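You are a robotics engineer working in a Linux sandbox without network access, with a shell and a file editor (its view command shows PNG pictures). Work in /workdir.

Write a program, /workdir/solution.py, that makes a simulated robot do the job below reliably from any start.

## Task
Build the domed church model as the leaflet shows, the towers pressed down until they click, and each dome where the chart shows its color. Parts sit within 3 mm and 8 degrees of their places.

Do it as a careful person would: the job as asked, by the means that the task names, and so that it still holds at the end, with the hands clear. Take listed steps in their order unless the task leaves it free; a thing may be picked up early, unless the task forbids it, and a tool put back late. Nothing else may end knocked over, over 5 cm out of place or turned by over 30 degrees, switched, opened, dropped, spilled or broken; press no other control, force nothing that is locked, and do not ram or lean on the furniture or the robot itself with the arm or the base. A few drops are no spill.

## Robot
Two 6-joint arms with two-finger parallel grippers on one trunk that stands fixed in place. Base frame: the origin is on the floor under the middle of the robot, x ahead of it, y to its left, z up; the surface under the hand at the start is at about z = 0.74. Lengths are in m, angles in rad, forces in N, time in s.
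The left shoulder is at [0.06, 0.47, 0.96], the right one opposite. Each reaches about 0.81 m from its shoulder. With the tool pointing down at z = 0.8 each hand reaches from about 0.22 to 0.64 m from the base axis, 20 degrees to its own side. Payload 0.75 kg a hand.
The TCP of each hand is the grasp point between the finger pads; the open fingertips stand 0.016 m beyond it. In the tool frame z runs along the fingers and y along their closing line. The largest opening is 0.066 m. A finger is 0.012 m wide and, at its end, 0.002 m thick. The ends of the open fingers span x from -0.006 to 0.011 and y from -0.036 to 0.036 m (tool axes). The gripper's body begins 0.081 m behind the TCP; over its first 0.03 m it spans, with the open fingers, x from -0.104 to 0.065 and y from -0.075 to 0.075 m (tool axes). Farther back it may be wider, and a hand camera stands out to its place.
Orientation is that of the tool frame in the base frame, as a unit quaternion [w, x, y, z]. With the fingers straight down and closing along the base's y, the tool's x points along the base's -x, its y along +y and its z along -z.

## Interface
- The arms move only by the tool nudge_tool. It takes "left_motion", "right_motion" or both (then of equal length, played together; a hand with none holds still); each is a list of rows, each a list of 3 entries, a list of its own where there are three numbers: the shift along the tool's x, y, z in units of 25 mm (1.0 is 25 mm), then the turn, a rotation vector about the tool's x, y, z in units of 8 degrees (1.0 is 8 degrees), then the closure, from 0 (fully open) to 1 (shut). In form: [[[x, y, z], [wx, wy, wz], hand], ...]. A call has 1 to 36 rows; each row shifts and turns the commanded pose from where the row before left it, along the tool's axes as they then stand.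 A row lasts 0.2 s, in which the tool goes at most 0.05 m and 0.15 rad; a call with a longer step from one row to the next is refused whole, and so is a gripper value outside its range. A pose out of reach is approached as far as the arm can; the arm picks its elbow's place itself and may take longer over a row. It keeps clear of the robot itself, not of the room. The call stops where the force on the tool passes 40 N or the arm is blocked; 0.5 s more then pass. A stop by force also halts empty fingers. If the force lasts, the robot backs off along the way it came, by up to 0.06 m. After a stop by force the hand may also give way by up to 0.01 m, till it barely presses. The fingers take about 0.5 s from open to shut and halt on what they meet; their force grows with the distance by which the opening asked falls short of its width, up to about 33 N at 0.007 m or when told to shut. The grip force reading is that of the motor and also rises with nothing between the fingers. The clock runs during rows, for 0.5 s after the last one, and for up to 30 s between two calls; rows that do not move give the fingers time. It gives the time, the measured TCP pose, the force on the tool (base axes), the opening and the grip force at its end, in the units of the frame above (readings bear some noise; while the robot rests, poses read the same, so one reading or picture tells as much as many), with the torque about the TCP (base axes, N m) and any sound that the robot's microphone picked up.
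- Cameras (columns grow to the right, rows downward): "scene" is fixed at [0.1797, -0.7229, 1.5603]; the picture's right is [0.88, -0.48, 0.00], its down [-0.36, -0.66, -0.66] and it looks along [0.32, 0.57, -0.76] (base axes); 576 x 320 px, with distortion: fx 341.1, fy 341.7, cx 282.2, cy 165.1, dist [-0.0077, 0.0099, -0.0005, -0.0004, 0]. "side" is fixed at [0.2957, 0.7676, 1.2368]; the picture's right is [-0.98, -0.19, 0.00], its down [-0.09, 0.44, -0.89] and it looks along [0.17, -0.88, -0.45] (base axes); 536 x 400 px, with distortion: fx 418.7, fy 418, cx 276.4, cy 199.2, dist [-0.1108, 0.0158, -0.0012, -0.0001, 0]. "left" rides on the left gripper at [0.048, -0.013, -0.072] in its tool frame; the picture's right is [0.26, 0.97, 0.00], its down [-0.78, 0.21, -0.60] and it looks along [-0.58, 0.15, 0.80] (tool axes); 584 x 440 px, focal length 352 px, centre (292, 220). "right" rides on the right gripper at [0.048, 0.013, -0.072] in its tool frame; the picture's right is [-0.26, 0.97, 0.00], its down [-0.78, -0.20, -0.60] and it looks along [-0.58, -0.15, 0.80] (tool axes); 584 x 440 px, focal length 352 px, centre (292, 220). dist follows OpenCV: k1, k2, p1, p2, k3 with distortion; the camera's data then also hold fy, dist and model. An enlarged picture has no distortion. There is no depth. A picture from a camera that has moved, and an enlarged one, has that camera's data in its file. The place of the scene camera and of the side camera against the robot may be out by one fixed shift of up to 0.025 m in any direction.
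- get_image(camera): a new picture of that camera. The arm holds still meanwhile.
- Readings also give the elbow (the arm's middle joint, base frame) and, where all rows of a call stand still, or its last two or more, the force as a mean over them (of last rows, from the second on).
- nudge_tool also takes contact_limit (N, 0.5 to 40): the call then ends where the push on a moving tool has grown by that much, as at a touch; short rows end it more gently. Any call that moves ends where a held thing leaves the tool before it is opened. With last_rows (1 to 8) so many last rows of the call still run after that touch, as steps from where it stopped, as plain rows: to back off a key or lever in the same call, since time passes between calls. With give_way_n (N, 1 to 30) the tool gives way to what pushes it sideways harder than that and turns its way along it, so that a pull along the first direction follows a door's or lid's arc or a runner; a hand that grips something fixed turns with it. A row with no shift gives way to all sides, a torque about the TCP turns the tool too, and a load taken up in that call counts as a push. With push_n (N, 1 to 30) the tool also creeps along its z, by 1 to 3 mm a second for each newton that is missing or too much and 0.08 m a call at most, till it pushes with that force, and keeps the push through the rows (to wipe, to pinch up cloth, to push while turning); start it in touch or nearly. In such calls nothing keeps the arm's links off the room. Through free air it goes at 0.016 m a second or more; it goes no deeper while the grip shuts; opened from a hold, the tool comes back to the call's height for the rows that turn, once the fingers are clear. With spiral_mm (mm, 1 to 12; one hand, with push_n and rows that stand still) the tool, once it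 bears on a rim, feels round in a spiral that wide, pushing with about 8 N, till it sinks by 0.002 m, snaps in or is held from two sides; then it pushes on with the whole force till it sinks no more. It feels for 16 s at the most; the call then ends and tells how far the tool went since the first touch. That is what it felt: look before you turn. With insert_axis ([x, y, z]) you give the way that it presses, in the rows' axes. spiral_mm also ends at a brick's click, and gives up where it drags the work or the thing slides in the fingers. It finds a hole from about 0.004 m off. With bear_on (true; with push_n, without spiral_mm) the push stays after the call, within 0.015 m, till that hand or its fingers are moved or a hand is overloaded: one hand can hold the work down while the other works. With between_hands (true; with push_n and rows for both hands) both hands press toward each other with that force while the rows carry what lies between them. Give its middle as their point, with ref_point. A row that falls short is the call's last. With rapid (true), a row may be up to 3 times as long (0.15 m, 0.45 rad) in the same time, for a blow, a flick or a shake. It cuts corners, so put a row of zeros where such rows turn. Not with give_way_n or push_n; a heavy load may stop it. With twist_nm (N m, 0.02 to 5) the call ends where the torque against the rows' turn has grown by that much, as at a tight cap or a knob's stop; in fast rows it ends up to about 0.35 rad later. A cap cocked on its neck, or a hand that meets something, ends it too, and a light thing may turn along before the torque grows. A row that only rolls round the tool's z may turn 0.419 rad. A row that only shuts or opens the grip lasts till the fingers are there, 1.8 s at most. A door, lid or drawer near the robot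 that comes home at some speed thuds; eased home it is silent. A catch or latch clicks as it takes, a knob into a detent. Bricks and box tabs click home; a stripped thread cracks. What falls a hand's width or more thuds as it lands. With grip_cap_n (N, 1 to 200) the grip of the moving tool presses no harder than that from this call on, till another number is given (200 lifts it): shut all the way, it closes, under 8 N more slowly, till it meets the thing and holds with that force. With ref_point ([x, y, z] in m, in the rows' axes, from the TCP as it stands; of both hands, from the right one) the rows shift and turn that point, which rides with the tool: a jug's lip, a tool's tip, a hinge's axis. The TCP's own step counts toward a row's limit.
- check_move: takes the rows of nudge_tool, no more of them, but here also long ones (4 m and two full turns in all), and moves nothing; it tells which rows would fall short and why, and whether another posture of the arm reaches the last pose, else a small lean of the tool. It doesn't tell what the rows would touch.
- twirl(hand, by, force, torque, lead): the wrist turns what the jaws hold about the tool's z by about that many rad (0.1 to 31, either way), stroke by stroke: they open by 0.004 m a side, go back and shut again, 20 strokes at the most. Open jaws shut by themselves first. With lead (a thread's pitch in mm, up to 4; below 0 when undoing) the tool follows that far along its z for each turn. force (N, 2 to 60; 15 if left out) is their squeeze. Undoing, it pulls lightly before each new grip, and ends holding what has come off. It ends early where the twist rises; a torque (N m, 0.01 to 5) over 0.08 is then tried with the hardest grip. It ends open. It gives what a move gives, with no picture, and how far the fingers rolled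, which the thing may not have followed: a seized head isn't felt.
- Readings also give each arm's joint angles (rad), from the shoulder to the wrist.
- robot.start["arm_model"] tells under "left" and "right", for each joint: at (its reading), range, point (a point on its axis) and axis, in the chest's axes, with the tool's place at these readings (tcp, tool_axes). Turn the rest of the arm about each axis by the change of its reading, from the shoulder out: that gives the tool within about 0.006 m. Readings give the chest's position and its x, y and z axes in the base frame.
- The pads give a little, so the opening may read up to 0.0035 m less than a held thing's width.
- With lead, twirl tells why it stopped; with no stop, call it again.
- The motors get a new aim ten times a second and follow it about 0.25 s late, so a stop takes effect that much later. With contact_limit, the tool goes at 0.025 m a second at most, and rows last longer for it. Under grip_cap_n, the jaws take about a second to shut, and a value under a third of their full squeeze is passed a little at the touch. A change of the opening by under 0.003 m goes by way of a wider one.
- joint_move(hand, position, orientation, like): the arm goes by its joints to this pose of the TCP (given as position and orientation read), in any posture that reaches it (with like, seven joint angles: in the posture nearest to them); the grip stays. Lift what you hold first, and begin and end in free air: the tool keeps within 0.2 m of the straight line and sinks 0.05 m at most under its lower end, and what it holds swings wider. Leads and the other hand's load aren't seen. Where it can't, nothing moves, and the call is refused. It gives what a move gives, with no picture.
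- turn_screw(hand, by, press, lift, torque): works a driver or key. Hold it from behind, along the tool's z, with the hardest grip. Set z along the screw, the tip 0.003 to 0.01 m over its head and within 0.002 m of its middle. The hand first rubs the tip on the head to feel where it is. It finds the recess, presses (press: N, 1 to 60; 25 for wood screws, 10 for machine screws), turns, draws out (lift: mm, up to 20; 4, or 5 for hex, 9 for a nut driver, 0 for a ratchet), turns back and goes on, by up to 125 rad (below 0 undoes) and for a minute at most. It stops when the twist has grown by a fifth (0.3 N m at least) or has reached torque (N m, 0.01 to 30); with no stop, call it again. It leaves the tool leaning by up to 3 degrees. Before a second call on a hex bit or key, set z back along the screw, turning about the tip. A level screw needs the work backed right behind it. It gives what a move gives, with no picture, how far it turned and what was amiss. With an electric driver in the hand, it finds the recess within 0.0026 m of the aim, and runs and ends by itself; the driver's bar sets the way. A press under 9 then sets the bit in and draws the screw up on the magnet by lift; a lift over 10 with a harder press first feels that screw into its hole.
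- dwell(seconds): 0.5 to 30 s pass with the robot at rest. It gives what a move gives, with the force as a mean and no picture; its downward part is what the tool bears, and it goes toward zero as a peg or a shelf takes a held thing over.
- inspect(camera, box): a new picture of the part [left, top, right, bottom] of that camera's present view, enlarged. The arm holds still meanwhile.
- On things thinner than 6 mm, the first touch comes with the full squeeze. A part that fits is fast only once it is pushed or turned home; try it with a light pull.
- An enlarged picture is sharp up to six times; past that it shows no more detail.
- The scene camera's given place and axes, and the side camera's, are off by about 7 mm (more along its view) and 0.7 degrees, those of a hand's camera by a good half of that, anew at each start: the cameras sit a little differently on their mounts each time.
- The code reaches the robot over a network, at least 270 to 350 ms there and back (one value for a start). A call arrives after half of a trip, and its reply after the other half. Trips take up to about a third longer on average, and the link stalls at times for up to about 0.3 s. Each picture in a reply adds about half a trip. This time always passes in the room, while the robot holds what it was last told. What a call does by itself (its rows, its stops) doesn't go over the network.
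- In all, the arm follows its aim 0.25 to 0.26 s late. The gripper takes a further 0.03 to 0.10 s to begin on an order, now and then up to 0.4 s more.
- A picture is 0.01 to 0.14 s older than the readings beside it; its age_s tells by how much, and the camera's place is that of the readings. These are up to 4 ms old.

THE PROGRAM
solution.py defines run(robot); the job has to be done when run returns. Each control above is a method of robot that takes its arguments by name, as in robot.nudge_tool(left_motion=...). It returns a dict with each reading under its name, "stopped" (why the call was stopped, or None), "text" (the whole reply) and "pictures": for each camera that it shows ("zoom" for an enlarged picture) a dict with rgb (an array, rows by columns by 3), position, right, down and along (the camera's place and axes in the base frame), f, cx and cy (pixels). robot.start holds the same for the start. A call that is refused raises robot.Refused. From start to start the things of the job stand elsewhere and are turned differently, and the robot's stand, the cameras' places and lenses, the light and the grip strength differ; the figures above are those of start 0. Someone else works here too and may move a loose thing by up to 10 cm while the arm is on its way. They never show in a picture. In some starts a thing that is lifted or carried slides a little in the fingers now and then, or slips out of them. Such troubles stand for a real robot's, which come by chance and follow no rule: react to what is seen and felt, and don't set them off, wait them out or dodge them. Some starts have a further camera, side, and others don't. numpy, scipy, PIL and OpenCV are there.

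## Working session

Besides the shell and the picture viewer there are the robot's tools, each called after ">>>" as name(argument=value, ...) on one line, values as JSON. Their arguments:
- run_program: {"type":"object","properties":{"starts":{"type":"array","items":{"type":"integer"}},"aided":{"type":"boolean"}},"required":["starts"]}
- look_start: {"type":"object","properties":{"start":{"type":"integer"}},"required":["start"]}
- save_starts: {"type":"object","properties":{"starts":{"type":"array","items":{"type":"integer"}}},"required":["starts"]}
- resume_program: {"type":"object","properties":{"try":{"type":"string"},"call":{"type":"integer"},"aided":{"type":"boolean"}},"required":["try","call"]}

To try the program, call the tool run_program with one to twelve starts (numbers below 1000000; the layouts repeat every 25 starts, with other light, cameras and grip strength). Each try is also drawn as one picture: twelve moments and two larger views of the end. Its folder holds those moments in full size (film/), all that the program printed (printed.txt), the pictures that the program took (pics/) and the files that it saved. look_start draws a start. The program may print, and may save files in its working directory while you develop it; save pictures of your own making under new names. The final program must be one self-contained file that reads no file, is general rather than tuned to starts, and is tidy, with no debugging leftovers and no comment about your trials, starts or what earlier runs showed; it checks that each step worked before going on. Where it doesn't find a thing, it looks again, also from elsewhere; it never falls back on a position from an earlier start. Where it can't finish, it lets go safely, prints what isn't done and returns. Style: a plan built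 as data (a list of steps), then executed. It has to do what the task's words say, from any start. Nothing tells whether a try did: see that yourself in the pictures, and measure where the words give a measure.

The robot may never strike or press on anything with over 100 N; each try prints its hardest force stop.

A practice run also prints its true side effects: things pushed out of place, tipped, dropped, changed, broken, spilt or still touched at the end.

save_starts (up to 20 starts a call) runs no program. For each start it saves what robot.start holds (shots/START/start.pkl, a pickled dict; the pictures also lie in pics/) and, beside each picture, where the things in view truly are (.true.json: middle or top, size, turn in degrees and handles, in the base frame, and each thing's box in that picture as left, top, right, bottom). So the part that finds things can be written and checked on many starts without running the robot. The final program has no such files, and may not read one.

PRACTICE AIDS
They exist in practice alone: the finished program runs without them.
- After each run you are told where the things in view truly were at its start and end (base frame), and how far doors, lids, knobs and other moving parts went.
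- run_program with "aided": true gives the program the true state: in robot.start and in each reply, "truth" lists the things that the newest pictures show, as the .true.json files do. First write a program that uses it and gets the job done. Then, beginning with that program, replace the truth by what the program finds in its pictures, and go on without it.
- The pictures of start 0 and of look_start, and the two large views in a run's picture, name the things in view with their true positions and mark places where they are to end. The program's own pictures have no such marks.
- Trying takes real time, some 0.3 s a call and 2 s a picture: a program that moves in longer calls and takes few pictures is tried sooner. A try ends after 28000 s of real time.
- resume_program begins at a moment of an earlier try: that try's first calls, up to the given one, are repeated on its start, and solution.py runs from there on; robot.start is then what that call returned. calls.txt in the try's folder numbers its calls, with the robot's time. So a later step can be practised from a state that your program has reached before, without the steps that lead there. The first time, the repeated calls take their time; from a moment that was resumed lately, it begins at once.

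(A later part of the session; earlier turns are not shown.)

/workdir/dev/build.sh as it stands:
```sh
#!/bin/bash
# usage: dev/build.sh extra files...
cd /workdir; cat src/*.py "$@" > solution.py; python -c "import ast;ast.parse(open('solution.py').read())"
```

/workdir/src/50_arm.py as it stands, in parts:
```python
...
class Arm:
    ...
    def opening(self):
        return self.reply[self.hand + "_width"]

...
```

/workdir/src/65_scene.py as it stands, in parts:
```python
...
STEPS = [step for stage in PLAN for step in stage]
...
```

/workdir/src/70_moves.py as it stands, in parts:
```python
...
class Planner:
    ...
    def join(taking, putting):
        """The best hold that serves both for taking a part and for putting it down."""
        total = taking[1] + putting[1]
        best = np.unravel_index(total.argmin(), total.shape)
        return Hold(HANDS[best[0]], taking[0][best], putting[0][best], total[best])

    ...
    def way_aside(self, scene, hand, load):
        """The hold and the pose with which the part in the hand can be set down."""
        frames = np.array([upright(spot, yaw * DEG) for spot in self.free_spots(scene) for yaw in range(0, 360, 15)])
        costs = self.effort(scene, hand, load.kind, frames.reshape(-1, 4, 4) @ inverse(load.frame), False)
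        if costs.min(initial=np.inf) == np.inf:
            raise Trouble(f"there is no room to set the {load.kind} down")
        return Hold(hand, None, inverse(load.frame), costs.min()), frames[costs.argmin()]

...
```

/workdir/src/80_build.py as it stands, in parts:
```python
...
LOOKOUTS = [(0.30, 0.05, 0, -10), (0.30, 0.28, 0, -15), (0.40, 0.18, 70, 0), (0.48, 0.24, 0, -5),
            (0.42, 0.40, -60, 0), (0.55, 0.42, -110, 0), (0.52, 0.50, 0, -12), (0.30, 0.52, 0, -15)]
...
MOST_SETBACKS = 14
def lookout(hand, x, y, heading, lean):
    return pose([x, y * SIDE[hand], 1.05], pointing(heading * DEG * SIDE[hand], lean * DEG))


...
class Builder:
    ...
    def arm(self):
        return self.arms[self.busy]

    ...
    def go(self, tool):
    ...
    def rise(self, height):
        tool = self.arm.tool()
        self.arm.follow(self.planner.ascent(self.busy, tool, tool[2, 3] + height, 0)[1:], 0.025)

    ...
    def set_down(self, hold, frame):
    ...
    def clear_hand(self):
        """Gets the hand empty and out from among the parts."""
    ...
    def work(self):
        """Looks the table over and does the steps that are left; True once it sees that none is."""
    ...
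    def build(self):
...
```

```bash
cd /workdir; cat src/80_build.py; cat dev/short.py dev/trace.py
```

```text
# ---------------------------------------------------------------------------
# Doing the work
# ---------------------------------------------------------------------------

# Where the left hand looks from: x, y, heading and lean (degrees); the right hand mirrors it
LOOKOUTS = [(0.30, 0.05, 0, -10), (0.30, 0.28, 0, -15), (0.40, 0.18, 70, 0), (0.48, 0.24, 0, -5),
            (0.42, 0.40, -60, 0), (0.55, 0.42, -110, 0), (0.52, 0.50, 0, -12), (0.30, 0.52, 0, -15)]


# Where the load is aimed at its peg, try by try (mm)
TRIES = [(0, 0)] * 2 + [(radius * np.cos(angle), radius * np.sin(angle))
                        for radius, count in ((1.0, 5), (2.0, 7)) for angle in np.arange(count) * 4 * np.pi / count]
MOST_SETBACKS = 14


def lookout(hand, x, y, heading, lean):
    return pose([x, y * SIDE[hand], 1.05], pointing(heading * DEG * SIDE[hand], lean * DEG))


def aligned(frame, target, sided):
    """The target's pose, turned about its axis to be as near to the frame as the part's shape allows."""
    turn = target[:3, :3].T @ frame[:3, :3]
    spin = np.arctan2(turn[1, 0] - turn[0, 1], turn[0, 0] + turn[1, 1])
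    return target @ upright(np.zeros(3), spin - wrap(spin, np.pi / 4) if sided else spin)


def standoff(part):
    """How far over its grip the fingers are well clear of the part."""
    kind = KINDS[part.kind]
    return (kind.radius if is_lying(part.frame) else kind.height - kind.grip_height) * MM + 0.035


class Builder:
    def __init__(self, robot):
        self.calibration = Calibration(robot.start)
        self.arms = {hand: Arm(robot, hand, self.calibration) for hand in HANDS}
        self.planner = Planner(self.calibration)
        self.scene = None
        self.busy = "right"  # the hand that is not parked
        self.load = None  # the part in that hand, with its pose in the tool's axes
        self.attempt = None  # the pose at which that hand is trying to take or fit a part

    @property
    def arm(self):
        return self.arms[self.busy]

    # --- getting about ---

    def go(self, tool):
        arm = self.arm
        if self.scene is None:
            return arm.follow([arm.joints_for(tool)])
        spheres = hand_spheres(arm.hand, arm.opening())
        if self.load:
            spheres = np.vstack([spheres, part_spheres(KINDS[self.load.kind], self.load.frame)])
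        for leg in self.planner.route(self.scene, arm.hand, arm.tool(), tool, spheres):
            if np.abs(leg - arm.joints()).max() > 0.01:
                arm.follow(leg)

    def use(self, hand):
        if hand != self.busy:
            self.go(lookout(self.busy, *LOOKOUTS[-1]))
            self.busy = hand

    def above(self, tool, height):
        return self.calibration.within_reach(self.busy, shifted(tool, UP * height))

    def hover(self, tool, height):
        """Goes to this height over the pose, from above, so that the joints are set for going on down."""
        self.arm.slide(self.above(tool, height + 0.012))
        self.arm.slide(self.above(tool, height), 0.01)

    def rise(self, height):
        tool = self.arm.tool()
        self.arm.follow(self.planner.ascent(self.busy, tool, tool[2, 3] + height, 0)[1:], 0.025)

    # --- taking stock ---

    def look_around(self):
        views = []
        for hand in HANDS:
            self.use(hand)
            self.arm.set_opening(FULL_OPENING)
            for place in LOOKOUTS[::SIDE[hand]]:
                self.go(lookout(hand, *place))
                views.append(self.arm.look())
        return views

    def reframe(self, views):
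        self.calibration.solve(6)
        for view in views:
            view.frame = self.calibration.camera(view.hand, view.joints)

    def calibrate(self, views):
        """Fits the arms' hidden errors to what they saw of their fingers, the base and the parts."""
        calibration = self.calibration
        own = {hand: [view for view in views if view.hand == hand] for hand in HANDS}
        for hand in HANDS:
            fingers = find_jaws(own[hand], spread(6 * MM, 0.6 * DEG)).frame
            calibration.mount[hand] = inverse(fingers)
            calibration.mount_prior[hand] = inverse(fingers), spread(1.5 * MM, 0.35 * DEG)
            for view in own[hand]:
                view.foreground, view.hidden = [(view.foreground[0][0], fingers)], None
                view.frame = calibration.camera(hand, view.joints)
        fits = find_base(views)
        if {view.hand for view, _ in fits} != set(HANDS):
            raise Trouble("the base is not in sight")
        calibration.add(on_table(fits[0][0].frame @ fits[0][1].frame), fits)
        self.reframe(views)
        base = calibration.stands[0]
        for name, frame in find_parts(views, small_things(views, base), [step.kind for step in STEPS])[0]:
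            calibration.add(*measure_part(views, name, frame))
        self.reframe(views)
        for hand in HANDS:
            for view in own[hand]:
                view.foreground = [(view.foreground[0][0], inverse(calibration.mount[hand]))]
            fingers = find_jaws(own[hand], spread(3 * MM, 0.1 * DEG)).frame
            calibration.jaws[hand] = calibration.mount[hand] @ fingers
            calibration.mount[hand] = inverse(fingers)
        return on_table(calibration.stands[0])

    def take_stock(self):
        views, first = self.look_around(), self.scene is None
        if first:
            base = self.calibrate(views)
            self.scene = Scene(base, (), (), [], *table_limits(views, base))
        self.scene = revised(self.scene, views, first)

    # --- measuring at close range ---

    def see_part(self, part, doubt):
        """The part as it is before the open hand."""
        view, kind, others = self.arm.look(), KINDS[part.kind], self.scene.without(part).things()
        fit = fit_part(view, kind, part.frame, others, doubt)
        frame = view.frame @ fit.frame
        if fit.score < 0.18 or unlikeness(view, kind, frame, others) > 0.7:
            raise Trouble(f"the {part.kind} is not where it was")
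        return Part(part.kind, aligned(part.frame, frame, kind.sided))

    def see_load(self, view):
        """Measures how the part lies in the fingers; False if that cannot be made out."""
        kind, held = KINDS[self.load.kind], self.load.frame
        play = 0.8 * DEG if kind.sided else 2.5 * DEG
        pivot, spin = lever(-held[:3, 2] * kind.grip_height * MM), np.r_[0, 0, 0, held[:3, 2]]
        covariance = (pivot @ spread([2.5 * MM, 0.6 * MM, 2.5 * MM], [play, 4 * DEG, play]) @ pivot.T
                      + np.outer(spin, spin) * (0 if kind.sided else 15 * DEG) ** 2)
        mount = self.calibration.mount[self.busy]
        axes = turned_axes(mount[:3, :3].T)
        fit = view.fit([(kind.solids, ALONE)], inverse(mount) @ held, axes @ covariance @ axes.T,
                       view.in_axes(self.scene.things()), levels=(8, 4, 2, 1))
        if fit.score > 0.15:
            self.load = Part(self.load.kind, mount @ fit.frame)
        return fit.score > 0.15

    def see_site(self, view, step, site, doubt):
        """Measures where the step's site is, from as much of the model as the view shows."""
        others = [(KINDS[part.kind].solids, part.frame) for part in self.scene.loose]
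        if self.load:
            others.append((KINDS[self.load.kind].solids, self.arm.tool() @ self.load.frame))
        model = [(solids, inverse(site_in_base(step)) @ place) for solids, place in self.scene.model()]
        fit = fit_in_room(view, model, site, spread(doubt, [0.4 * DEG, 0.4 * DEG, doubt / 0.2]), others,
                          levels=(4, 2, 1) if doubt > 2 * MM else (2, 1))
        if fit.score < 0.15:
            if fit.seen > 600:
                raise Trouble("the base is not where it was")
            return site
        site = view.frame @ fit.frame
        self.scene = self.scene._replace(base=on_table(on_table(site) @ inverse(site_in_base(step))))
        return site

    # --- handling ---

    def check_grip(self):
        if abs(self.arm.opening() + 0.0015 - KINDS[self.load.kind].grip_width * MM) > 0.005:
            raise Trouble(f"the {self.load.kind} is not held as it should be")

    def reach_for(self, part, take):
        """Brings the open fingers down round the part; gives the part as seen from close by."""
        arm, kind = self.arm, KINDS[part.kind]
        part = self.see_part(part, 5 * MM)
        allowed = 0.3 * min(kind.grip_height - 4, 9) * MM
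        for attempt in range(4):
            self.hover(part.frame @ take, 0.014)
            part = self.see_part(part, 2 * MM)
            goal = carry(part.frame, UP * kind.grip_height * MM)
            pads = carry(inverse(part.frame @ take), goal)
            arm.descend(pads, goal, -allowed * 0.8)
            miss = carry(arm.tool(), pads) - goal
            if np.hypot(*miss[:2]) < 1.8 * MM and abs(miss[2]) < allowed * (1 + attempt / 5):
                return part
        raise Trouble(f"the fingers do not get round the {part.kind}")

    def pick(self, part, hold):
        self.use(hold.hand)
        arm, kind, scene = self.arm, KINDS[part.kind], self.scene
        arm.set_opening(grip_opening(kind), rest=1)
        self.go(self.above(part.frame @ hold.take, standoff(part)))
        self.scene, self.attempt = scene.without(part), part.frame @ hold.take
        try:
            part = self.reach_for(part, hold.take)
        except Trouble:
            self.scene = scene
            raise
        held = inverse(arm.tool()) @ part.frame
        arm.set_opening(kind.grip_width * MM + 0.003, rest=2)
        arm.set_opening(0, rest=5)
        self.load = Part(part.kind, shifted(held, [0, -carry(held, UP * kind.grip_height * MM)[1], 0]))
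        self.rise(0.03)
        self.check_grip()

    def carrying(self, target):
        """The tool's pose that puts the load at the target."""
        frame = aligned(self.arm.tool() @ self.load.frame, target, KINDS[self.load.kind].sided)
        return frame @ inverse(self.load.frame)

    def load_over(self, target):
        """The load's pose in the target's axes."""
        return inverse(target) @ self.arm.tool() @ self.load.frame

    def let_go(self):
        """Opens the fingers and lifts them clear; gives the part as it was left."""
        part = Part(self.load.kind, self.arm.tool() @ self.load.frame)
        self.arm.set_opening(self.arm.opening() + FINGER_ROOM + 0.001)
        self.load = None
        self.rise(standoff(part) - 0.012)
        return part

    def set_down(self, hold, frame):
        arm = self.arm
        self.go(self.above(frame @ hold.put, 0.04))
        self.hover(self.carrying(frame), 0.012 if self.see_load(arm.look()) else 0.03)
        trail = arm.trail()
        arm.descend(self.load.frame[:3, 3], frame[:3, 3], 0.012)
        arm.relax(trail)
        part = self.let_go()
        part = Part(part.kind, part.frame if is_lying(frame) else on_table(part.frame))
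        self.scene = self.scene.with_part(self.see_part(part, 3 * MM))

    def sight_on(self, step, site, doubt):
        self.check_grip()
        view = self.arm.look()
        if not self.see_load(view):
            raise Trouble(f"the {step.kind} cannot be made out in the fingers")
        return self.see_site(view, step, site, doubt)

    def thread(self, step, site):
        """Lowers the load on to its peg, with a new aim whenever it lands on top."""
        arm, peg = self.arm, step.peg * MM
        for aside in TRIES:
            self.hover(self.carrying(site), peg + 0.015)
            site = self.sight_on(step, site, 1.2 * MM)
            if tilt_of(self.load_over(site)) > 2.5 * DEG:
                self.hover(self.carrying(site), peg + 0.015)
            trail = arm.trail()
            arm.descend(self.load.frame[:3, 3], carry(site, np.r_[aside, step.peg] * MM), peg + 0.003)
            if self.load_over(site)[2, 3] < peg - 0.004:
                return site, trail
            arm.relax(trail)
            self.rise(0.012)
        raise Trouble(f"the {step.kind} does not go on to its peg")

    def mount(self, hold, step):
        arm, site, clicks = self.arm, self.scene.site(step), step.kind.endswith("tower")
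        self.go(self.above(site @ hold.put, step.peg * MM + 0.04))
        self.attempt, arm.heard = site @ hold.put, []
        site, trail = self.thread(step, self.sight_on(step, site, 4 * MM))
        for _ in range(6 if clicks else 2):
            if not (arm.clicked() if clicks else self.load_over(site)[2, 3] < 1.5 * MM):
                arm.press(4)
        arm.relax(trail)
        if clicks and not arm.clicked():
            raise Trouble(f"the {step.kind} does not click")
        self.let_go()
        self.check_mounted(step, site, clicks and not arm.clicked())

    def check_mounted(self, step, site, sprung):
        """Counts the step as done if its part sits well; else the part is to be taken anew."""
        view, kind = self.arm.look(), KINDS[step.kind]
        before, self.scene = self.scene, self.scene.with_steps([step])
        site = self.see_site(view, step, site, 2 * MM)
        fit = fit_in_room(view, [(kind.solids, ALONE)], site, spread(2.5 * MM, 2 * DEG), before.things())
        frame = view.frame @ fit.frame
        if unlikeness(view, kind, frame, before.things()) > 0.75:
            raise Trouble(f"the {step.kind} is not seen in its place")
        off = inverse(site) @ frame
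        if sprung or np.linalg.norm(off[:3, 3]) > 3.5 * MM or tilt_of(off) > 7 * DEG:
            self.scene = before.with_part(Part(step.kind, aligned(site, frame, kind.sided)))
            raise Trouble(f"the {step.kind} does not sit well")

    # --- the job ---

    def clear_hand(self):
        """Gets the hand empty and out from among the parts."""
        if self.load and self.arm.opening() > 0.003:
            self.rise(0.035)
            self.set_down(*self.planner.way_aside(self.scene, self.busy, self.load))
        elif self.scene:
            self.load = None
            self.rise(0.05)

    def work(self):
        """Looks the table over and does the steps that are left; True once it sees that none is."""
        self.take_stock()
        if len(self.scene.built) == len(STEPS):
            return True
        for stage in PLAN:
            while todo := [step for step in stage if step not in self.scene.built]:
                part, hold, goal = self.planner.next_move(self.scene, todo)
                self.pick(part, hold)
                if isinstance(goal, Step):
                    self.mount(hold, goal)
                else:
                    self.set_down(hold, goal)
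                self.attempt = None
        return False

    def build(self):
        troubled = False
        for _ in range(MOST_SETBACKS):
            try:
                if troubled:
                    self.clear_hand()
                troubled = False
                if self.work():
                    return
            except Trouble as trouble:
                print("Setback:", trouble)
                troubled = True
                if self.attempt is not None:
                    self.planner.failures.append((self.busy, self.attempt))
                self.attempt = None


def run(robot):
    Builder(robot).build()


def _build(self):
    self.take_stock()
    far=lambda st:max(st,key=lambda s:self.scene.site(s)[0,3])
    for stage in [[far(s)] for s in (PLAN[0],PLAN[3])]:
        for k in range(4):
            todo=[step for step in stage if step not in self.scene.built]
            if not todo: break
            try:
                part, hold, goal = self.planner.next_move(self.scene, todo)
                self.pick(part, hold)
                if isinstance(goal, Step): self.mount(hold, goal)
                else: self.set_down(hold, goal)
            except Trouble as t:
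                self.clear_hand(); self.take_stock()
    self.take_stock()
Builder.build=_build


# ---- tracing (development only)
import pickle,time,traceback,resource
np.set_printoptions(precision=1,suppress=True,linewidth=220)
_L=[]; _S={'n':-1,'b':None,'fits':[],'un':[]}
def _plain(sc): return sc and (sc.base,[STEPS.index(s) for s in sc.built],[tuple(p) for p in sc.loose],sc.clutter,sc.table_edge,sc.easel_foot)
def _say(*a): print('%4.0f'%max(x.reply['t'] for x in _S['b'].arms.values()),*a,flush=True)
def _tw(a,b):
    e=twist_between(a,b); return '(%.1f %.1f %.1f|%.1f %.1f %.1f)'%(*e[:3]/MM,*e[3:]/DEG)
def _wrap(cls,name,after=None,before=None):
    f=getattr(cls,name)
    def g(self,*a,**k):
        m=before(self,*a,**k) if before else None
        r=f(self,*a,**k)
        if after: after(self,m,r,*a,**k)
        return r
    setattr(cls,name,g)
def _view(self,m,v,P):
    b=_S['b']; _S['n']+=1
    _L.append(dict(n=_S['n'],hand=self.hand,jpg=cv2.imencode('.jpg',P['rgb'],[cv2.IMWRITE_JPEG_QUALITY,93,cv2.IMWRITE_JPEG_SAMPLING_FACTOR,0x111111])[1],lens=(P['f'],P['cx'],P['cy']),white=np.median(P['rgb'].reshape(-1,3)[::50]/np.maximum(v.colour.reshape(-1,3)[::50],1e-3),0),frame=v.frame,joints=v.joints,opening=self.opening(),
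        mount=self.calibration.mount[self.hand],scene=_plain(b.scene),load=b.load and tuple(b.load),calls=[],t=self.reply['t']))
_wrap(Arm,'view_of',_view)
def _look(self):
    r=self.robot.get_image(camera=self.hand); v=self.view_of(r['pictures'][self.hand]); _L[-1]['truth']=r.get('truth'); return v
Arm.look=_look
_wrap(View,'fit',lambda s,m,r,*a,**k:_S['fits'].append(r) or _S['fits'].__delitem__(slice(0,-5)))
_un=unlikeness
def unlikeness(*a,**k):
    r=_un(*a,**k); _S['un']=_S['un'][-5:]+[r]; return r
_it=is_there
def is_there(views,name,frame,others):
    _S['un']=[]; r=_it(views,name,frame,others); _S.setdefault('there',[]).append('%s%s:%.2f/%d'%('' if r else 'GONE ',name[:4],np.median(_S['un'] or 0),len(_S['un']))); return r
_wrap(Builder,'__init__',before=lambda s,*a:_S.update(b=s))
def _sp(s,m,r,part,doubt):
    _say('  #%d part'%_S['n'],_tw(part.frame,r.frame),'s%.2f u%.2f'%(max(f.score for f in _S['fits'][-(3 if KINDS[part.kind].sided and not is_lying(part.frame) else 1):]),_S['un'][-1])); _L[-1]['calls'].append(('part',tuple(part),r.frame))
_wrap(Builder,'see_part',_sp)
def _sl(s,m,r,view):
    a,b=m.frame,s.load.frame; g=UP*KINDS[m.kind].grip_height*MM
    _say('  #%d load'%_S['n'],(carry(b,g)-carry(a,g))/MM,'tilt',np.cross(a[:3,2],b[:3,2])/DEG,'s%.2f w%.1f'%(_S['fits'][-1].score,s.arm.opening()/MM)); _L[-1]['calls'].append(('load',tuple(m),s.load.frame))
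_wrap(Builder,'see_load',_sl,lambda s,v:s.load)
def _ss(s,m,r,view,step,site,doubt):
    _S['site']=r; _say('  #%d site'%_S['n'],_tw(site,r),'s%.2f n%d'%(_S['fits'][-1].score,_S['fits'][-1].seen)); _L[-1]['calls'].append(('site',STEPS.index(step),site,doubt,r))
_wrap(Builder,'see_site',_ss)
_F=lambda s:'F%s %s'%(np.round(s.reply[s.hand+'_ft_force']).astype(int),s.reply.get('heard') or '')
def _off(s):
    b=_S['b']; st=_S.get('site'); 
    if st is None or not b.load: return ''
    e=(s.tool()@b.load.frame)[:3,3]-st[:3,3]; az=azimuth(s.hand,st[:3,3]); e=rot(-UP*az)@e/MM
    return 'foot r%.1f t%.1f z%.1f'%tuple(e)
def _db(s,point,goal,beyond): _S['hop']=(point,goal,[]); _pl(s,0,0)
def _da(s,m,r,*a):
    l=np.array(_S['hop'][2]); _S['hop']=None; i=np.argmax(l[:,2]<1.5) if (l[:,2]<1.5).any() else -1
    _say('    descend n%d land r%.1f t%.1f | end r%.1f t%.1f z%.1f | free %.1f F%.1f'%(len(l),*l[i,:2],*l[-1,:3],l[l[:,2]>3,3].max(initial=-9),l[-1,3]),*s.heard[-2:]); _S.setdefault('stairs',[]).append((_S['n'],l))
_wrap(Arm,'descend',_da,_db)
def _pl(s,m,r,*a,**k):
    if _S.get('hop'): p,g,l=_S['hop']; l.append([*rot(-UP*azimuth(s.hand,g))@(carry(s.tool(),p)-g)/MM,s.reply[s.hand+'_ft_force'][2]])
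    h=s.reply.get('heard')
    if h and h!='snap' and a: _say('    HEARD',h)
_wrap(Arm,'play',_pl)
def _cm(s,m,r,step,*a):
    f=_S['fits'][-1]; o=inverse(_S['site'])@_L[-1]['frame']@f.frame; _say('  #%d mounted s%.2f u%.2f'%(_S['n'],f.score,_S['un'][-1]),o[:3,3]/MM,'tilt %.1f'%(tilt_of(o)/DEG))
_wrap(Builder,'check_mounted',_cm)
_wrap(Arm,'press',lambda s,m,r,f:_say('    press',f,_off(s),_F(s)),lambda s,f:s.tool())
_wrap(Builder,'pick',None,lambda s,p,h:_S.update(site=None) or _say('PICK',p.kind,'LYING'*is_lying(p.frame),(p.frame[:2,3]/MM).round(),h.hand,'lean %.0f cost %.1f'%(np.arctan2(h.take[2,0],-h.take[2,2])/DEG,h.cost)))
_wrap(Builder,'mount',None,lambda s,h,st:_say('MOUNT',st.kind,(s.scene.site(st)[:3,3]/MM).round()))
_wrap(Builder,'set_down',None,lambda s,h,F:_say('SET DOWN',(F[:2,3]/MM).round(),'LYING'*is_lying(F)))
_wrap(Builder,'take_stock',lambda s,m,r:_say('STOCK #%d base'%_S['n'],(s.scene.base[:2,3]/MM).round(),'%.0f'%(yaw_of(s.scene.base)/DEG),len(s.scene.built),'built',len(s.scene.loose),'loose',[p.kind for p in s.scene.loose if is_lying(p.frame)],len(s.scene.clutter),'clutter',*_S.pop('there',[])) or _dump())
_T=Trouble.__init__
def _ti(s,*a): _T(s,*a); _S['hop']=None; _S['b'] and _say('TROUBLE',str(a[0])[:90],'#%d'%_S['n'],'scores',[round(float(f.score),2) for f in _S['fits'][-3:]],'u',np.round(_S['un'][-1:],2).tolist(),'tool',(_S['b'].arm.tool()[:3,3]/MM).round(),'w%.1f'%(_S['b'].arm.opening()/MM))
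Trouble.__init__=_ti
def _dump(): pickle.dump((_L,_S['b'].calibration.__dict__|{'sightings':[]},_S.get('stairs'),_plain(_S['b'].scene)),open('log.pkl','wb'))
_run=run
def run(robot):
    import sys; out=sys.stdout; sys.stdout=open('trace.txt','w'); t0=time.time()
    try: _run(robot)
    except Exception: traceback.print_exc(file=sys.stdout); raise
    finally:
        sys.stdout.close(); sys.stdout=out; b=_S['b']; _dump()
        T=open('trace.txt').read().split('\n')
        print('built',b.scene and len(b.scene.built),'pics',len(_L),'real %.0fs cpu %.0fs mem %d'%(time.time()-t0,time.process_time(),resource.getrusage(0).ru_maxrss/1e3),*[l[:60] for l in T if 'TROUBLE' in l or 'Not done' in l][:5],sep='; ')
```

>>> run_program(starts=[3,5], aided=true)

```text
start 3: the program crashed; ended at 91 s after 36 calls; force stops 0; side effects: none; picture: runs/031_start3/film.png
truly, at the start (base frame, m): church model base middle [0.514, -0.242, 0.763], turned 84.0 degrees; small dome middle [0.354, -0.477, 0.766], turned -119.0 degrees; small dome middle [0.632, -0.044, 0.766], turned 156.0 degrees; small dome middle [0.373, -0.617, 0.766], turned -14.0 degrees; small dome middle [0.483, 0.048, 0.766], turned -179.0 degrees; large dome middle [0.315, -0.139, 0.77], turned -94.0 degrees; large dome middle [0.711, -0.488, 0.77], turned -74.0 degrees; large dome middle [0.312, -0.038, 0.77], turned -92.0 degrees; large dome middle [0.687, -0.315, 0.77], turned -24.0 degrees; tent spire middle [0.475, -0.558, 0.773], turned 159.0 degrees; top dome middle [0.693, -0.436, 0.763], turned 92.0 degrees; model tree middle [0.398, 0.138, 0.762], turned -98.0 degrees; short tower middle [0.557, 0.064, 0.767], turned -112.0 degrees; short tower middle [0.33, -0.301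, 0.767], turned -64.0 degrees; short tower middle [0.543, 0.14, 0.767], turned 79.0 degrees; short tower middle [0.381, -0.562, 0.767], turned -25.0 degrees
truly, at the end (base frame, m): church model base middle [0.514, -0.242, 0.763], turned 84.0 degrees; small dome middle [0.354, -0.477, 0.766], turned -119.0 degrees; small dome middle [0.632, -0.044, 0.766], turned 156.0 degrees; small dome middle [0.373, -0.617, 0.766], turned -14.0 degrees; small dome middle [0.483, 0.048, 0.766], turned -179.0 degrees; large dome middle [0.315, -0.139, 0.77], turned -94.0 degrees; large dome middle [0.711, -0.488, 0.77], turned -74.0 degrees; large dome middle [0.312, -0.038, 0.77], turned -92.0 degrees; large dome middle [0.687, -0.315, 0.77], turned -24.0 degrees; tent spire middle [0.475, -0.558, 0.773], turned 159.0 degrees; top dome middle [0.693, -0.436, 0.763], turned 92.0 degrees; model tree middle [0.398, 0.138, 0.762], turned -98.0 degrees; short tower middle [0.557, 0.064, 0.767], turned -112.0 degrees; short tower middle [0.33, -0.301, 0.767], turned -64.0 degrees; short tower middle [0.543, 0.14, 0.767], turned 79.0 degrees; short tower middle [0.381, -0.562, 0.767], turned -25.0 degrees
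built; 0; pics; 16; real 81s cpu 15s mem 305
Traceback (most recent call last):
  File "solution.py", line 1854, in run
    try: _run(robot)
         ~~~~^^^^^^^
  File "solution.py", line 1760, in run
    Builder(robot).build()
    ~~~~~~~~~~~~~~~~~~~~^^
  File "solution.py", line 1772, in _build
    self.pick(part, hold)
    ~~~~~~~~~^^^^^^^^^^^^
  File "solution.py", line 1792, in g
    m=before(self,*a,**k) if before else None
      ~~~~~~^^^^^^^^^^^^^
  File "solution.py", line 1843, in <lambda>
    _wrap(Builder,'pick',None,lambda s,p,h:_S.update(site=None) or _say('PICK',p.kind,'LYING'*is_lying(p.frame),(p.frame[:2,3]/MM).round(),h.hand,'lean %.0f cost %.1f'%(np.arctan2(h.take[2,0],-h.take[2,2])/DEG,h.cost)))
                                                                                      ~~~~~~~^~~~~~~~~~~~~~~~~~
TypeError: can't multiply sequence by non-int of type 'numpy.bool'

start 5: the program crashed; ended at 96 s after 36 calls; force stops 0; side effects: none; picture: runs/031_start5/film.png
truly, at the start (base frame, m): church model base middle [0.53, 0.005, 0.763], turned -90.0 degrees; small dome middle [0.655, -0.361, 0.766], turned -74.0 degrees; small dome middle [0.314, 0.141, 0.766], turned 130.0 degrees; small dome middle [0.494, -0.334, 0.766], turned 87.0 degrees; small dome middle [0.619, 0.224, 0.766], turned -112.0 degrees; large dome middle [0.349, 0.073, 0.77], turned -154.0 degrees; large dome middle [0.403, -0.232, 0.77], turned -123.0 degrees; large dome middle [0.517, 0.194, 0.77], turned -114.0 degrees; large dome middle [0.335, -0.282, 0.77], turned 107.0 degrees; tent spire middle [0.628, -0.293, 0.773], turned -116.0 degrees; top dome middle [0.562, -0.42, 0.763], turned 49.0 degrees; model tree middle [0.441, 0.222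, 0.762], turned -86.0 degrees; short tower middle [0.343, 0.345, 0.767], turned 15.0 degrees; short tower middle [0.355, -0.065, 0.767], turned 103.0 degrees; short tower middle [0.319, -0.006, 0.767], turned 100.0 degrees; short tower middle [0.321, -0.35, 0.767], turned -173.0 degrees
truly, at the end (base frame, m): church model base middle [0.53, 0.005, 0.763], turned -90.0 degrees; small dome middle [0.655, -0.361, 0.766], turned -74.0 degrees; small dome middle [0.314, 0.141, 0.766], turned 130.0 degrees; small dome middle [0.494, -0.334, 0.766], turned 87.0 degrees; small dome middle [0.619, 0.224, 0.766], turned -112.0 degrees; large dome middle [0.349, 0.073, 0.77], turned -154.0 degrees; large dome middle [0.403, -0.232, 0.77], turned -123.0 degrees; large dome middle [0.517, 0.194, 0.77], turned -114.0 degrees; large dome middle [0.335, -0.282, 0.77], turned 107.0 degrees; tent spire middle [0.628, -0.293, 0.773], turned -116.0 degrees; top dome middle [0.562, -0.42, 0.763], turned 49.0 degrees; model tree middle [0.441, 0.222, 0.762], turned -86.0 degrees; short tower middle [0.343, 0.345, 0.767], turned 15.0 degrees; short tower middle [0.355, -0.065, 0.767], turned 103.0 degrees; short tower middle [0.319, -0.006, 0.767], turned 100.0 degrees; short tower middle [0.321, -0.35, 0.767], turned -173.0 degrees
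built; 0; pics; 16; real 86s cpu 16s mem 311
Traceback (most recent call last):
  File "solution.py", line 1854, in run
    try: _run(robot)
         ~~~~^^^^^^^
  File "solution.py", line 1760, in run
    Builder(robot).build()
    ~~~~~~~~~~~~~~~~~~~~^^
  File "solution.py", line 1772, in _build
    self.pick(part, hold)
    ~~~~~~~~~^^^^^^^^^^^^
  File "solution.py", line 1792, in g
    m=before(self,*a,**k) if before else None
      ~~~~~~^^^^^^^^^^^^^
  File "solution.py", line 1843, in <lambda>
    _wrap(Builder,'pick',None,lambda s,p,h:_S.update(site=None) or _say('PICK',p.kind,'LYING'*is_lying(p.frame),(p.frame[:2,3]/MM).round(),h.hand,'lean %.0f cost %.1f'%(np.arctan2(h.take[2,0],-h.take[2,2])/DEG,h.cost)))
                                                                                      ~~~~~~~^~~~~~~~~~~~~~~~~~
TypeError: can't multiply sequence by non-int of type 'numpy.bool'
```

```bash
cd /workdir; sed -i "s/'LYING'\*is_lying(p.frame)/'LYING'*int(is_lying(p.frame))/; s/'LYING'\*is_lying(F)/'LYING'*int(is_lying(F))/" dev/trace.py
python - <<'E'
p='src/80_build.py'; s=open(p).read()
a=s.index("    def clear_hand(self):"); b=s.index("    def work(self):")
s=s[:a]+'''    def clear_hand(self):
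        """Gets the hand empty and out from among the parts."""
        if self.load and self.arm.opening() > 0.003:
            self.rise(0.035)
            self.set_down(*self.planner.way_aside(self.scene, self.busy, self.load))
        elif self.scene:
            self.load = None
            self.rise(0.05)

'''+s[b:]
a=s.index("    def build(self):")
s=s[:a]+'''    def build(self):
        for setbacks in range(MOST_SETBACKS):
            try:
                if setbacks:
                    self.clear_hand()
                while not self.work():
                    pass
                return
            except Trouble as trouble:
                print("Setback:", trouble)
                if self.attempt is not None:
                    self.planner.failures.append((self.busy, self.attempt))
                self.attempt = None
        self.give_up()

    def give_up(self):
        for action in (self.clear_hand, self.clear_hand, lambda: self.go(lookout(self.busy, *LOOKOUTS[-1]))):
            try:
                action()
            except Trouble as trouble:
                print("Setback:", trouble)
        built = self.scene.built if self.scene else ()
        print("Not done:", ", ".join(step.kind for step in STEPS if step not in built) or "the last check")


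def run(robot):
    Builder(robot).build()
'''
open(p,'w').write(s)
E
dev/build.sh dev/short.py dev/trace.py
```

```text
(no output)
```

>>> run_program(starts=[3,5], aided=true)

```text
start 3: the program ran to its end; ended at 523 s after 257 calls; force stops 0; side effects: none; picture: runs/032_start3/film.png
truly, at the start (base frame, m): church model base middle [0.514, -0.242, 0.763], turned 84.0 degrees; small dome middle [0.354, -0.477, 0.766], turned -119.0 degrees; small dome middle [0.632, -0.044, 0.766], turned 156.0 degrees; small dome middle [0.373, -0.617, 0.766], turned -14.0 degrees; small dome middle [0.483, 0.048, 0.766], turned -179.0 degrees; large dome middle [0.315, -0.139, 0.77], turned -94.0 degrees; large dome middle [0.711, -0.488, 0.77], turned -74.0 degrees; large dome middle [0.312, -0.038, 0.77], turned -92.0 degrees; large dome middle [0.687, -0.315, 0.77], turned -24.0 degrees; tent spire middle [0.475, -0.558, 0.773], turned 159.0 degrees; top dome middle [0.693, -0.436, 0.763], turned 92.0 degrees; model tree middle [0.398, 0.138, 0.762], turned -98.0 degrees; short tower middle [0.557, 0.064, 0.767], turned -112.0 degrees; short tower middle [0.33, -0.301, 0.767], turned -64.0 degrees; short tower middle [0.543, 0.14, 0.767], turned 79.0 degrees; short tower middle [0.381, -0.562, 0.767], turned -25.0 degrees
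truly, at the end (base frame, m): church model base middle [0.514, -0.242, 0.763], turned 84.0 degrees; small dome middle [0.354, -0.477, 0.766], turned -119.0 degrees; small dome middle [0.632, -0.044, 0.766], turned 156.0 degrees; small dome middle [0.373, -0.617, 0.766], turned -14.0 degrees; small dome middle [0.585, -0.162, 0.846], turned 158.0 degrees; large dome middle [0.315, -0.139, 0.77], turned -94.0 degrees; large dome middle [0.711, -0.488, 0.77], turned -74.0 degrees; large dome middle [0.312, -0.038, 0.77], turned -92.0 degrees; large dome middle [0.687, -0.315, 0.77], turned -24.0 degrees; tent spire middle [0.475, -0.558, 0.773], turned 159.0 degrees; top dome middle [0.693, -0.436, 0.763], turned 92.0 degrees; model tree middle [0.398, 0.138, 0.762], turned -98.0 degrees; short tower middle [0.557, 0.064, 0.767], turned -112.0 degrees; short tower middle [0.585, -0.162, 0.802], turned -96.0 degrees; short tower middle [0.543, 0.14, 0.767], turned 79.0 degrees; short tower middle [0.381, -0.562, 0.767], turned -25.0 degrees
built; 2; pics; 48; real 372s cpu 21s mem 308

start 5: the program ran to its end; ended at 578 s after 289 calls; force stops 0; side effects: none; picture: runs/032_start5/film.png
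truly, at the start (base frame, m): church model base middle [0.53, 0.005, 0.763], turned -90.0 degrees; small dome middle [0.655, -0.361, 0.766], turned -74.0 degrees; small dome middle [0.314, 0.141, 0.766], turned 130.0 degrees; small dome middle [0.494, -0.334, 0.766], turned 87.0 degrees; small dome middle [0.619, 0.224, 0.766], turned -112.0 degrees; large dome middle [0.349, 0.073, 0.77], turned -154.0 degrees; large dome middle [0.403, -0.232, 0.77], turned -123.0 degrees; large dome middle [0.517, 0.194, 0.77], turned -114.0 degrees; large dome middle [0.335, -0.282, 0.77], turned 107.0 degrees; tent spire middle [0.628, -0.293, 0.773], turned -116.0 degrees; top dome middle [0.562, -0.42, 0.763], turned 49.0 degrees; model tree middle [0.441, 0.222, 0.762], turned -86.0 degrees; short tower middle [0.343, 0.345, 0.767], turned 15.0 degrees; short tower middle [0.355, -0.065, 0.767], turned 103.0 degrees; short tower middle [0.319, -0.006, 0.767], turned 100.0 degrees; short tower middle [0.321, -0.35, 0.767], turned -173.0 degrees
truly, at the end (base frame, m): church model base middle [0.53, 0.006, 0.763], turned -90.0 degrees; small dome middle [0.609, 0.058, 0.846], turned -2.0 degrees; small dome middle [0.314, 0.141, 0.766], turned 130.0 degrees; small dome middle [0.494, -0.334, 0.766], turned 87.0 degrees; small dome middle [0.619, 0.224, 0.766], turned -112.0 degrees; large dome middle [0.349, 0.073, 0.77], turned -154.0 degrees; large dome middle [0.403, -0.232, 0.77], turned -123.0 degrees; large dome middle [0.517, 0.194, 0.77], turned -114.0 degrees; large dome middle [0.335, -0.282, 0.77], turned 107.0 degrees; tent spire middle [0.628, -0.293, 0.773], turned -116.0 degrees; top dome middle [0.562, -0.42, 0.763], turned 49.0 degrees; model tree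 middle [0.441, 0.222, 0.762], turned -86.0 degrees; short tower middle [0.343, 0.345, 0.767], turned 15.0 degrees; short tower middle [0.609, 0.058, 0.802], turned 135.0 degrees; short tower middle [0.319, -0.006, 0.767], turned 100.0 degrees; short tower middle [0.321, -0.35, 0.767], turned -173.0 degrees
built; 2; pics; 50; real 425s cpu 22s mem 311
```

```bash
cd /workdir; cat runs/032_start3/trace.txt; cat runs/032_start5/trace.txt
```

```text
  90 STOCK #15 base [ 516. -241.] 84 0 built 20 loose [] 7 clutter
  90 PICK short tower  [ 331. -301.] right lean -10 cost 0.7
 115   #16 part (-1.3 -0.6 1.5|0.5 -0.8 -0.1) s0.53 u0.17
 122   #17 part (0.3 -0.2 -0.2|0.3 -0.3 0.1) s0.42 u0.22
 132     descend n9 land r-0.4 t-0.2 | end r-0.4 t-0.2 z2.1 | free 2.1 F1.3
 138 MOUNT short tower [ 586. -161.  774.]
 151   #18 load [-0.1  0.1 -0.7] tilt [ 0.2 -0.1 -0. ] s0.31 w27.4
 151   #18 site (-0.7 -0.3 -0.1|-0.2 0.3 -0.0) s0.53 n900
 155   #19 load [0. 0. 0.] tilt [ 0.1  0.  -0. ] s0.35 w27.4
 155   #19 site (-0.0 0.0 -0.2|-0.2 0.2 -0.1) s0.59 n900
 170     descend n13 land r1.0 t1.3 | end r0.9 t-0.2 z-1.8 | free 0.9 F6.0
 178   #20 load [ 0.   0.  -0.1] tilt [ 0.   0.1 -0. ] s0.35 w27.4
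 178   #20 site (0.3 0.1 -0.3|-0.1 -0.0 -0.1) s0.56 n900
 204     descend n22 land r0.4 t-0.1 | end r-0.2 t-0.0 z-10.8 | free 0.8 F6.3 snap
 210   #21 site (-0.0 -0.0 0.0|0.3 -0.3 0.3) s0.50 n900
 210   #21 mounted s0.56 u0.12 [-0.  -0.2  1.5] tilt 1.2
 210 PICK pink dome  [483.  50.] left lean -10 cost 0.7
 237   #22 part (-0.8 -0.4 0.5|-0.1 -0.1 -0.0) s0.36 u0.21
 242   #23 part (0.1 -0.1 0.5|-0.3 -0.3 -0.0) s0.33 u0.42
 249     descend n6 land r-2.4 t-0.1 | end r-2.4 t-0.1 z0.0 | free 2.0 F1.5
 253   #24 part (-0.3 -0.4 -0.3|-0.2 -0.1 -0.0) s0.31 u0.36
 266     descend n11 land r-1.2 t-0.7 | end r-1.2 t-0.7 z-0.0 | free 1.2 F0.6
 271 SET DOWN [307.  40.] 
 283   #25 load [ 1.  -0.1 -0.4] tilt [-0.  -0.3 -0. ] s0.47 w27.1
 298     descend n9 land r-2.5 t-0.5 | end r-0.7 t-0.1 z1.2 | free 1.1 F4.7
 304   #26 part (-0.2 0.0 0.8|-0.1 -0.1 -0.0) s0.45 u0.23
 304 PICK pink dome  [307.  40.] right lean -10 cost 0.8
 330   #27 part (0.1 -0.3 -0.8|0.2 -0.2 0.0) s0.35 u0.15
 335   #28 part (-0.4 -0.3 0.6|0.4 -0.4 0.0) s0.32 u0.27
 344     descend n8 land r-0.3 t0.2 | end r-0.3 t0.2 z2.1 | free 1.6 F0.9 snap
 350 MOUNT pink dome [ 585. -161.  820.]
 363   #29 load [-0.8  0.1 -0.7] tilt [-0.2  0.5  0. ] s0.44 w26.7
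 363   #29 site (-0.2 0.2 -0.1|-0.0 0.2 -0.2) s0.54 n900
 368   #30 load [ 0. -0. -0.] tilt [ 0.  -0.1 -0. ] s0.40 w26.7
 368   #30 site (-0.0 0.0 -0.6|-0.1 -0.1 0.1) s0.50 n900
 392     descend n20 land r0.9 t0.0 | end r0.9 t-0.1 z-8.5 | free 0.9 F8.7
 398   #31 site (0.0 -0.0 0.5|-0.2 0.3 0.1) s0.51 n900
 398   #31 mounted s0.42 u0.07 [-0.  -0.1  1.8] tilt 1.2
 523 STOCK #47 base [ 515. -242.] 84 2 built 18 loose [] 5 clutter shor:0.11/5 pink:0.12/5 shor:0.21/5 shor:0.26/5 shor:0.17/2 tall:0.14/2 tall:0.11/4 tall:0.27/3 tall:0.15/3 cent:0.12/4 purp:0.29/2 yell:0.08/2 teal:0.09/5 oran:0.08/5 gree:0.18/4 blue:0.16/4 red :0.14/5 tent:0.11/3 tree:0.06/3 gold:0.13/4
  96 STOCK #15 base [529.   5.] -90 0 built 20 loose [] 7 clutter
  96 PICK short tower  [354. -66.] left lean -30 cost 2.0
 135   #16 part (-0.5 1.7 1.6|0.0 -0.3 0.8) s0.46 u0.22
 140   #17 part (-0.2 0.3 -0.2|-0.4 0.0 -0.3) s0.30 u0.38
 153     descend n10 land r1.2 t-0.1 | end r1.2 t-0.1 z2.0 | free 1.4 F0.5
 159 MOUNT short tower [608.  57. 774.]
 167   #18 load [-2.  -0.2 -1.5] tilt [-0.3 -1.4  0.2] s0.33 w27.3
 167   #18 site (-0.1 0.7 -0.4|-0.2 0.4 -0.2) s0.72 n900
 172   #19 load [ 0.1 -0.1 -0.1] tilt [ 0.   0.1 -0. ] s0.35 w27.3
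 172   #19 site (-0.2 0.4 0.3|-0.2 0.0 -0.0) s0.53 n900
 187     descend n12 land r0.1 t-0.2 | end r1.1 t-0.0 z-1.6 | free 0.8 F7.4
 195   #20 load [ 0.1 -0.  -0.1] tilt [-0.1  1.3  0.1] s0.35 w27.3
 195   #20 site (-0.6 0.4 -0.0|-0.0 0.1 -0.1) s0.53 n900
 211     descend n13 land r-0.7 t0.3 | end r1.2 t0.1 z-1.6 | free 0.9 F6.7
 219   #21 load [-0.  0.  0.] tilt [-0. -0.  0.] s0.35 w27.3
 219   #21 site (-0.0 -0.2 0.1|-0.0 0.1 -0.0) s0.66 n900
 239     descend n16 land r-0.2 t0.3 | end r0.0 t0.6 z-1.9 | free 1.0 F4.8
 247   #22 load [ 0. -0. -0.] tilt [-0.1  0.1  0. ] s0.37 w27.3
 247   #22 site (-0.1 0.3 0.0|-0.0 -0.2 0.2) s0.53 n900
 264     descend n13 land r-1.9 t-0.1 | end r1.8 t-0.7 z-2.1 | free 1.7 F5.8
 271   #23 load [0.1 0.  0. ] tilt [-0.1  1.   0. ] s0.36 w27.3
 271   #23 site (0.2 0.1 -0.1|0.1 0.1 -0.0) s0.53 n900
 294     descend n18 land r-0.7 t0.2 | end r0.6 t0.8 z-11.1 | free 0.8 F8.1 snap
 300   #24 site (-0.5 -0.2 0.4|0.5 -0.1 0.4) s0.54 n900
 300   #24 mounted s0.51 u0.09 [-0.1  0.2  0.5] tilt 0.7
 300 PICK yellow dome  [ 655. -362.] right lean -10 cost 0.8
 327   #25 part (-0.2 0.0 0.1|-0.2 -0.3 0.0) s0.55 u0.03
 333   #26 part (-1.0 -0.1 1.4|0.1 -0.4 0.0) s0.41 u0.08
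 344     descend n9 land r0.3 t-0.2 | end r0.3 t-0.2 z0.4 | free 1.3 F1.0
 349 SET DOWN [307. -80.] 
 360   #27 load [-0.2  0.3 -0.8] tilt [ 0.1 -1.2 -0. ] s0.44 w27.1
 376     descend n10 land r-0.9 t-0.2 | end r0.2 t-0.3 z1.4 | free 1.3 F8.7
 383   #28 part (0.1 0.4 0.2|0.4 -0.1 -0.0) s0.53 u0.05
 383 PICK yellow dome  [308. -80.] left lean -30 cost 1.9
 408   #29 part (1.5 1.8 0.5|-1.2 -0.4 -0.0) s0.65 u0.08
 414   #30 part (-0.8 1.6 1.3|-0.1 -0.1 0.0) s0.35 u0.22
 421     descend n6 land r-0.1 t0.2 | end r-0.1 t0.2 z2.0 | free 1.6 F1.1 snap
 427 MOUNT yellow dome [607.  59. 820.]
 435   #31 load [-1.3 -0.1 -0. ] tilt [-0.2 -0.5  0.1] s0.46 w27.0
 435   #31 site (0.3 0.4 1.5|0.3 0.3 0.1) s0.74 n829
 440   #32 load [ 0.1 -0.1 -0.5] tilt [-0.1 -0.9  0. ] s0.46 w27.0
 440   #32 site (-0.2 0.1 -0.0|0.0 -0.1 0.2) s0.56 n900
 456     descend n13 land r-0.1 t-0.8 | end r0.8 t0.5 z-9.3 | free 1.1 F4.8
 462   #33 site (0.4 0.0 -0.5|-0.0 0.2 -0.1) s0.71 n825
 462   #33 mounted s0.62 u0.09 [0.8 0.6 0.1] tilt 2.6
 577 STOCK #49 base [529.   5.] -90 2 built 18 loose [] 8 clutter shor:0.10/5 yell:0.07/5 shor:0.14/4 shor:0.20/4 shor:0.18/4 tall:0.12/5 tall:0.09/5 tall:0.09/5 tall:0.14/5 cent:0.12/4 purp:0.08/5 pink:0.22/5 teal:0.07/5 oran:0.09/5 gree:0.11/4 blue:0.15/5 red :0.17/5 tent:0.07/5 tree:0.08/5 gold:0.12/5
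```

```bash
cd /workdir; dev/build.sh dev/trace.py
```

```text
(no output)
```

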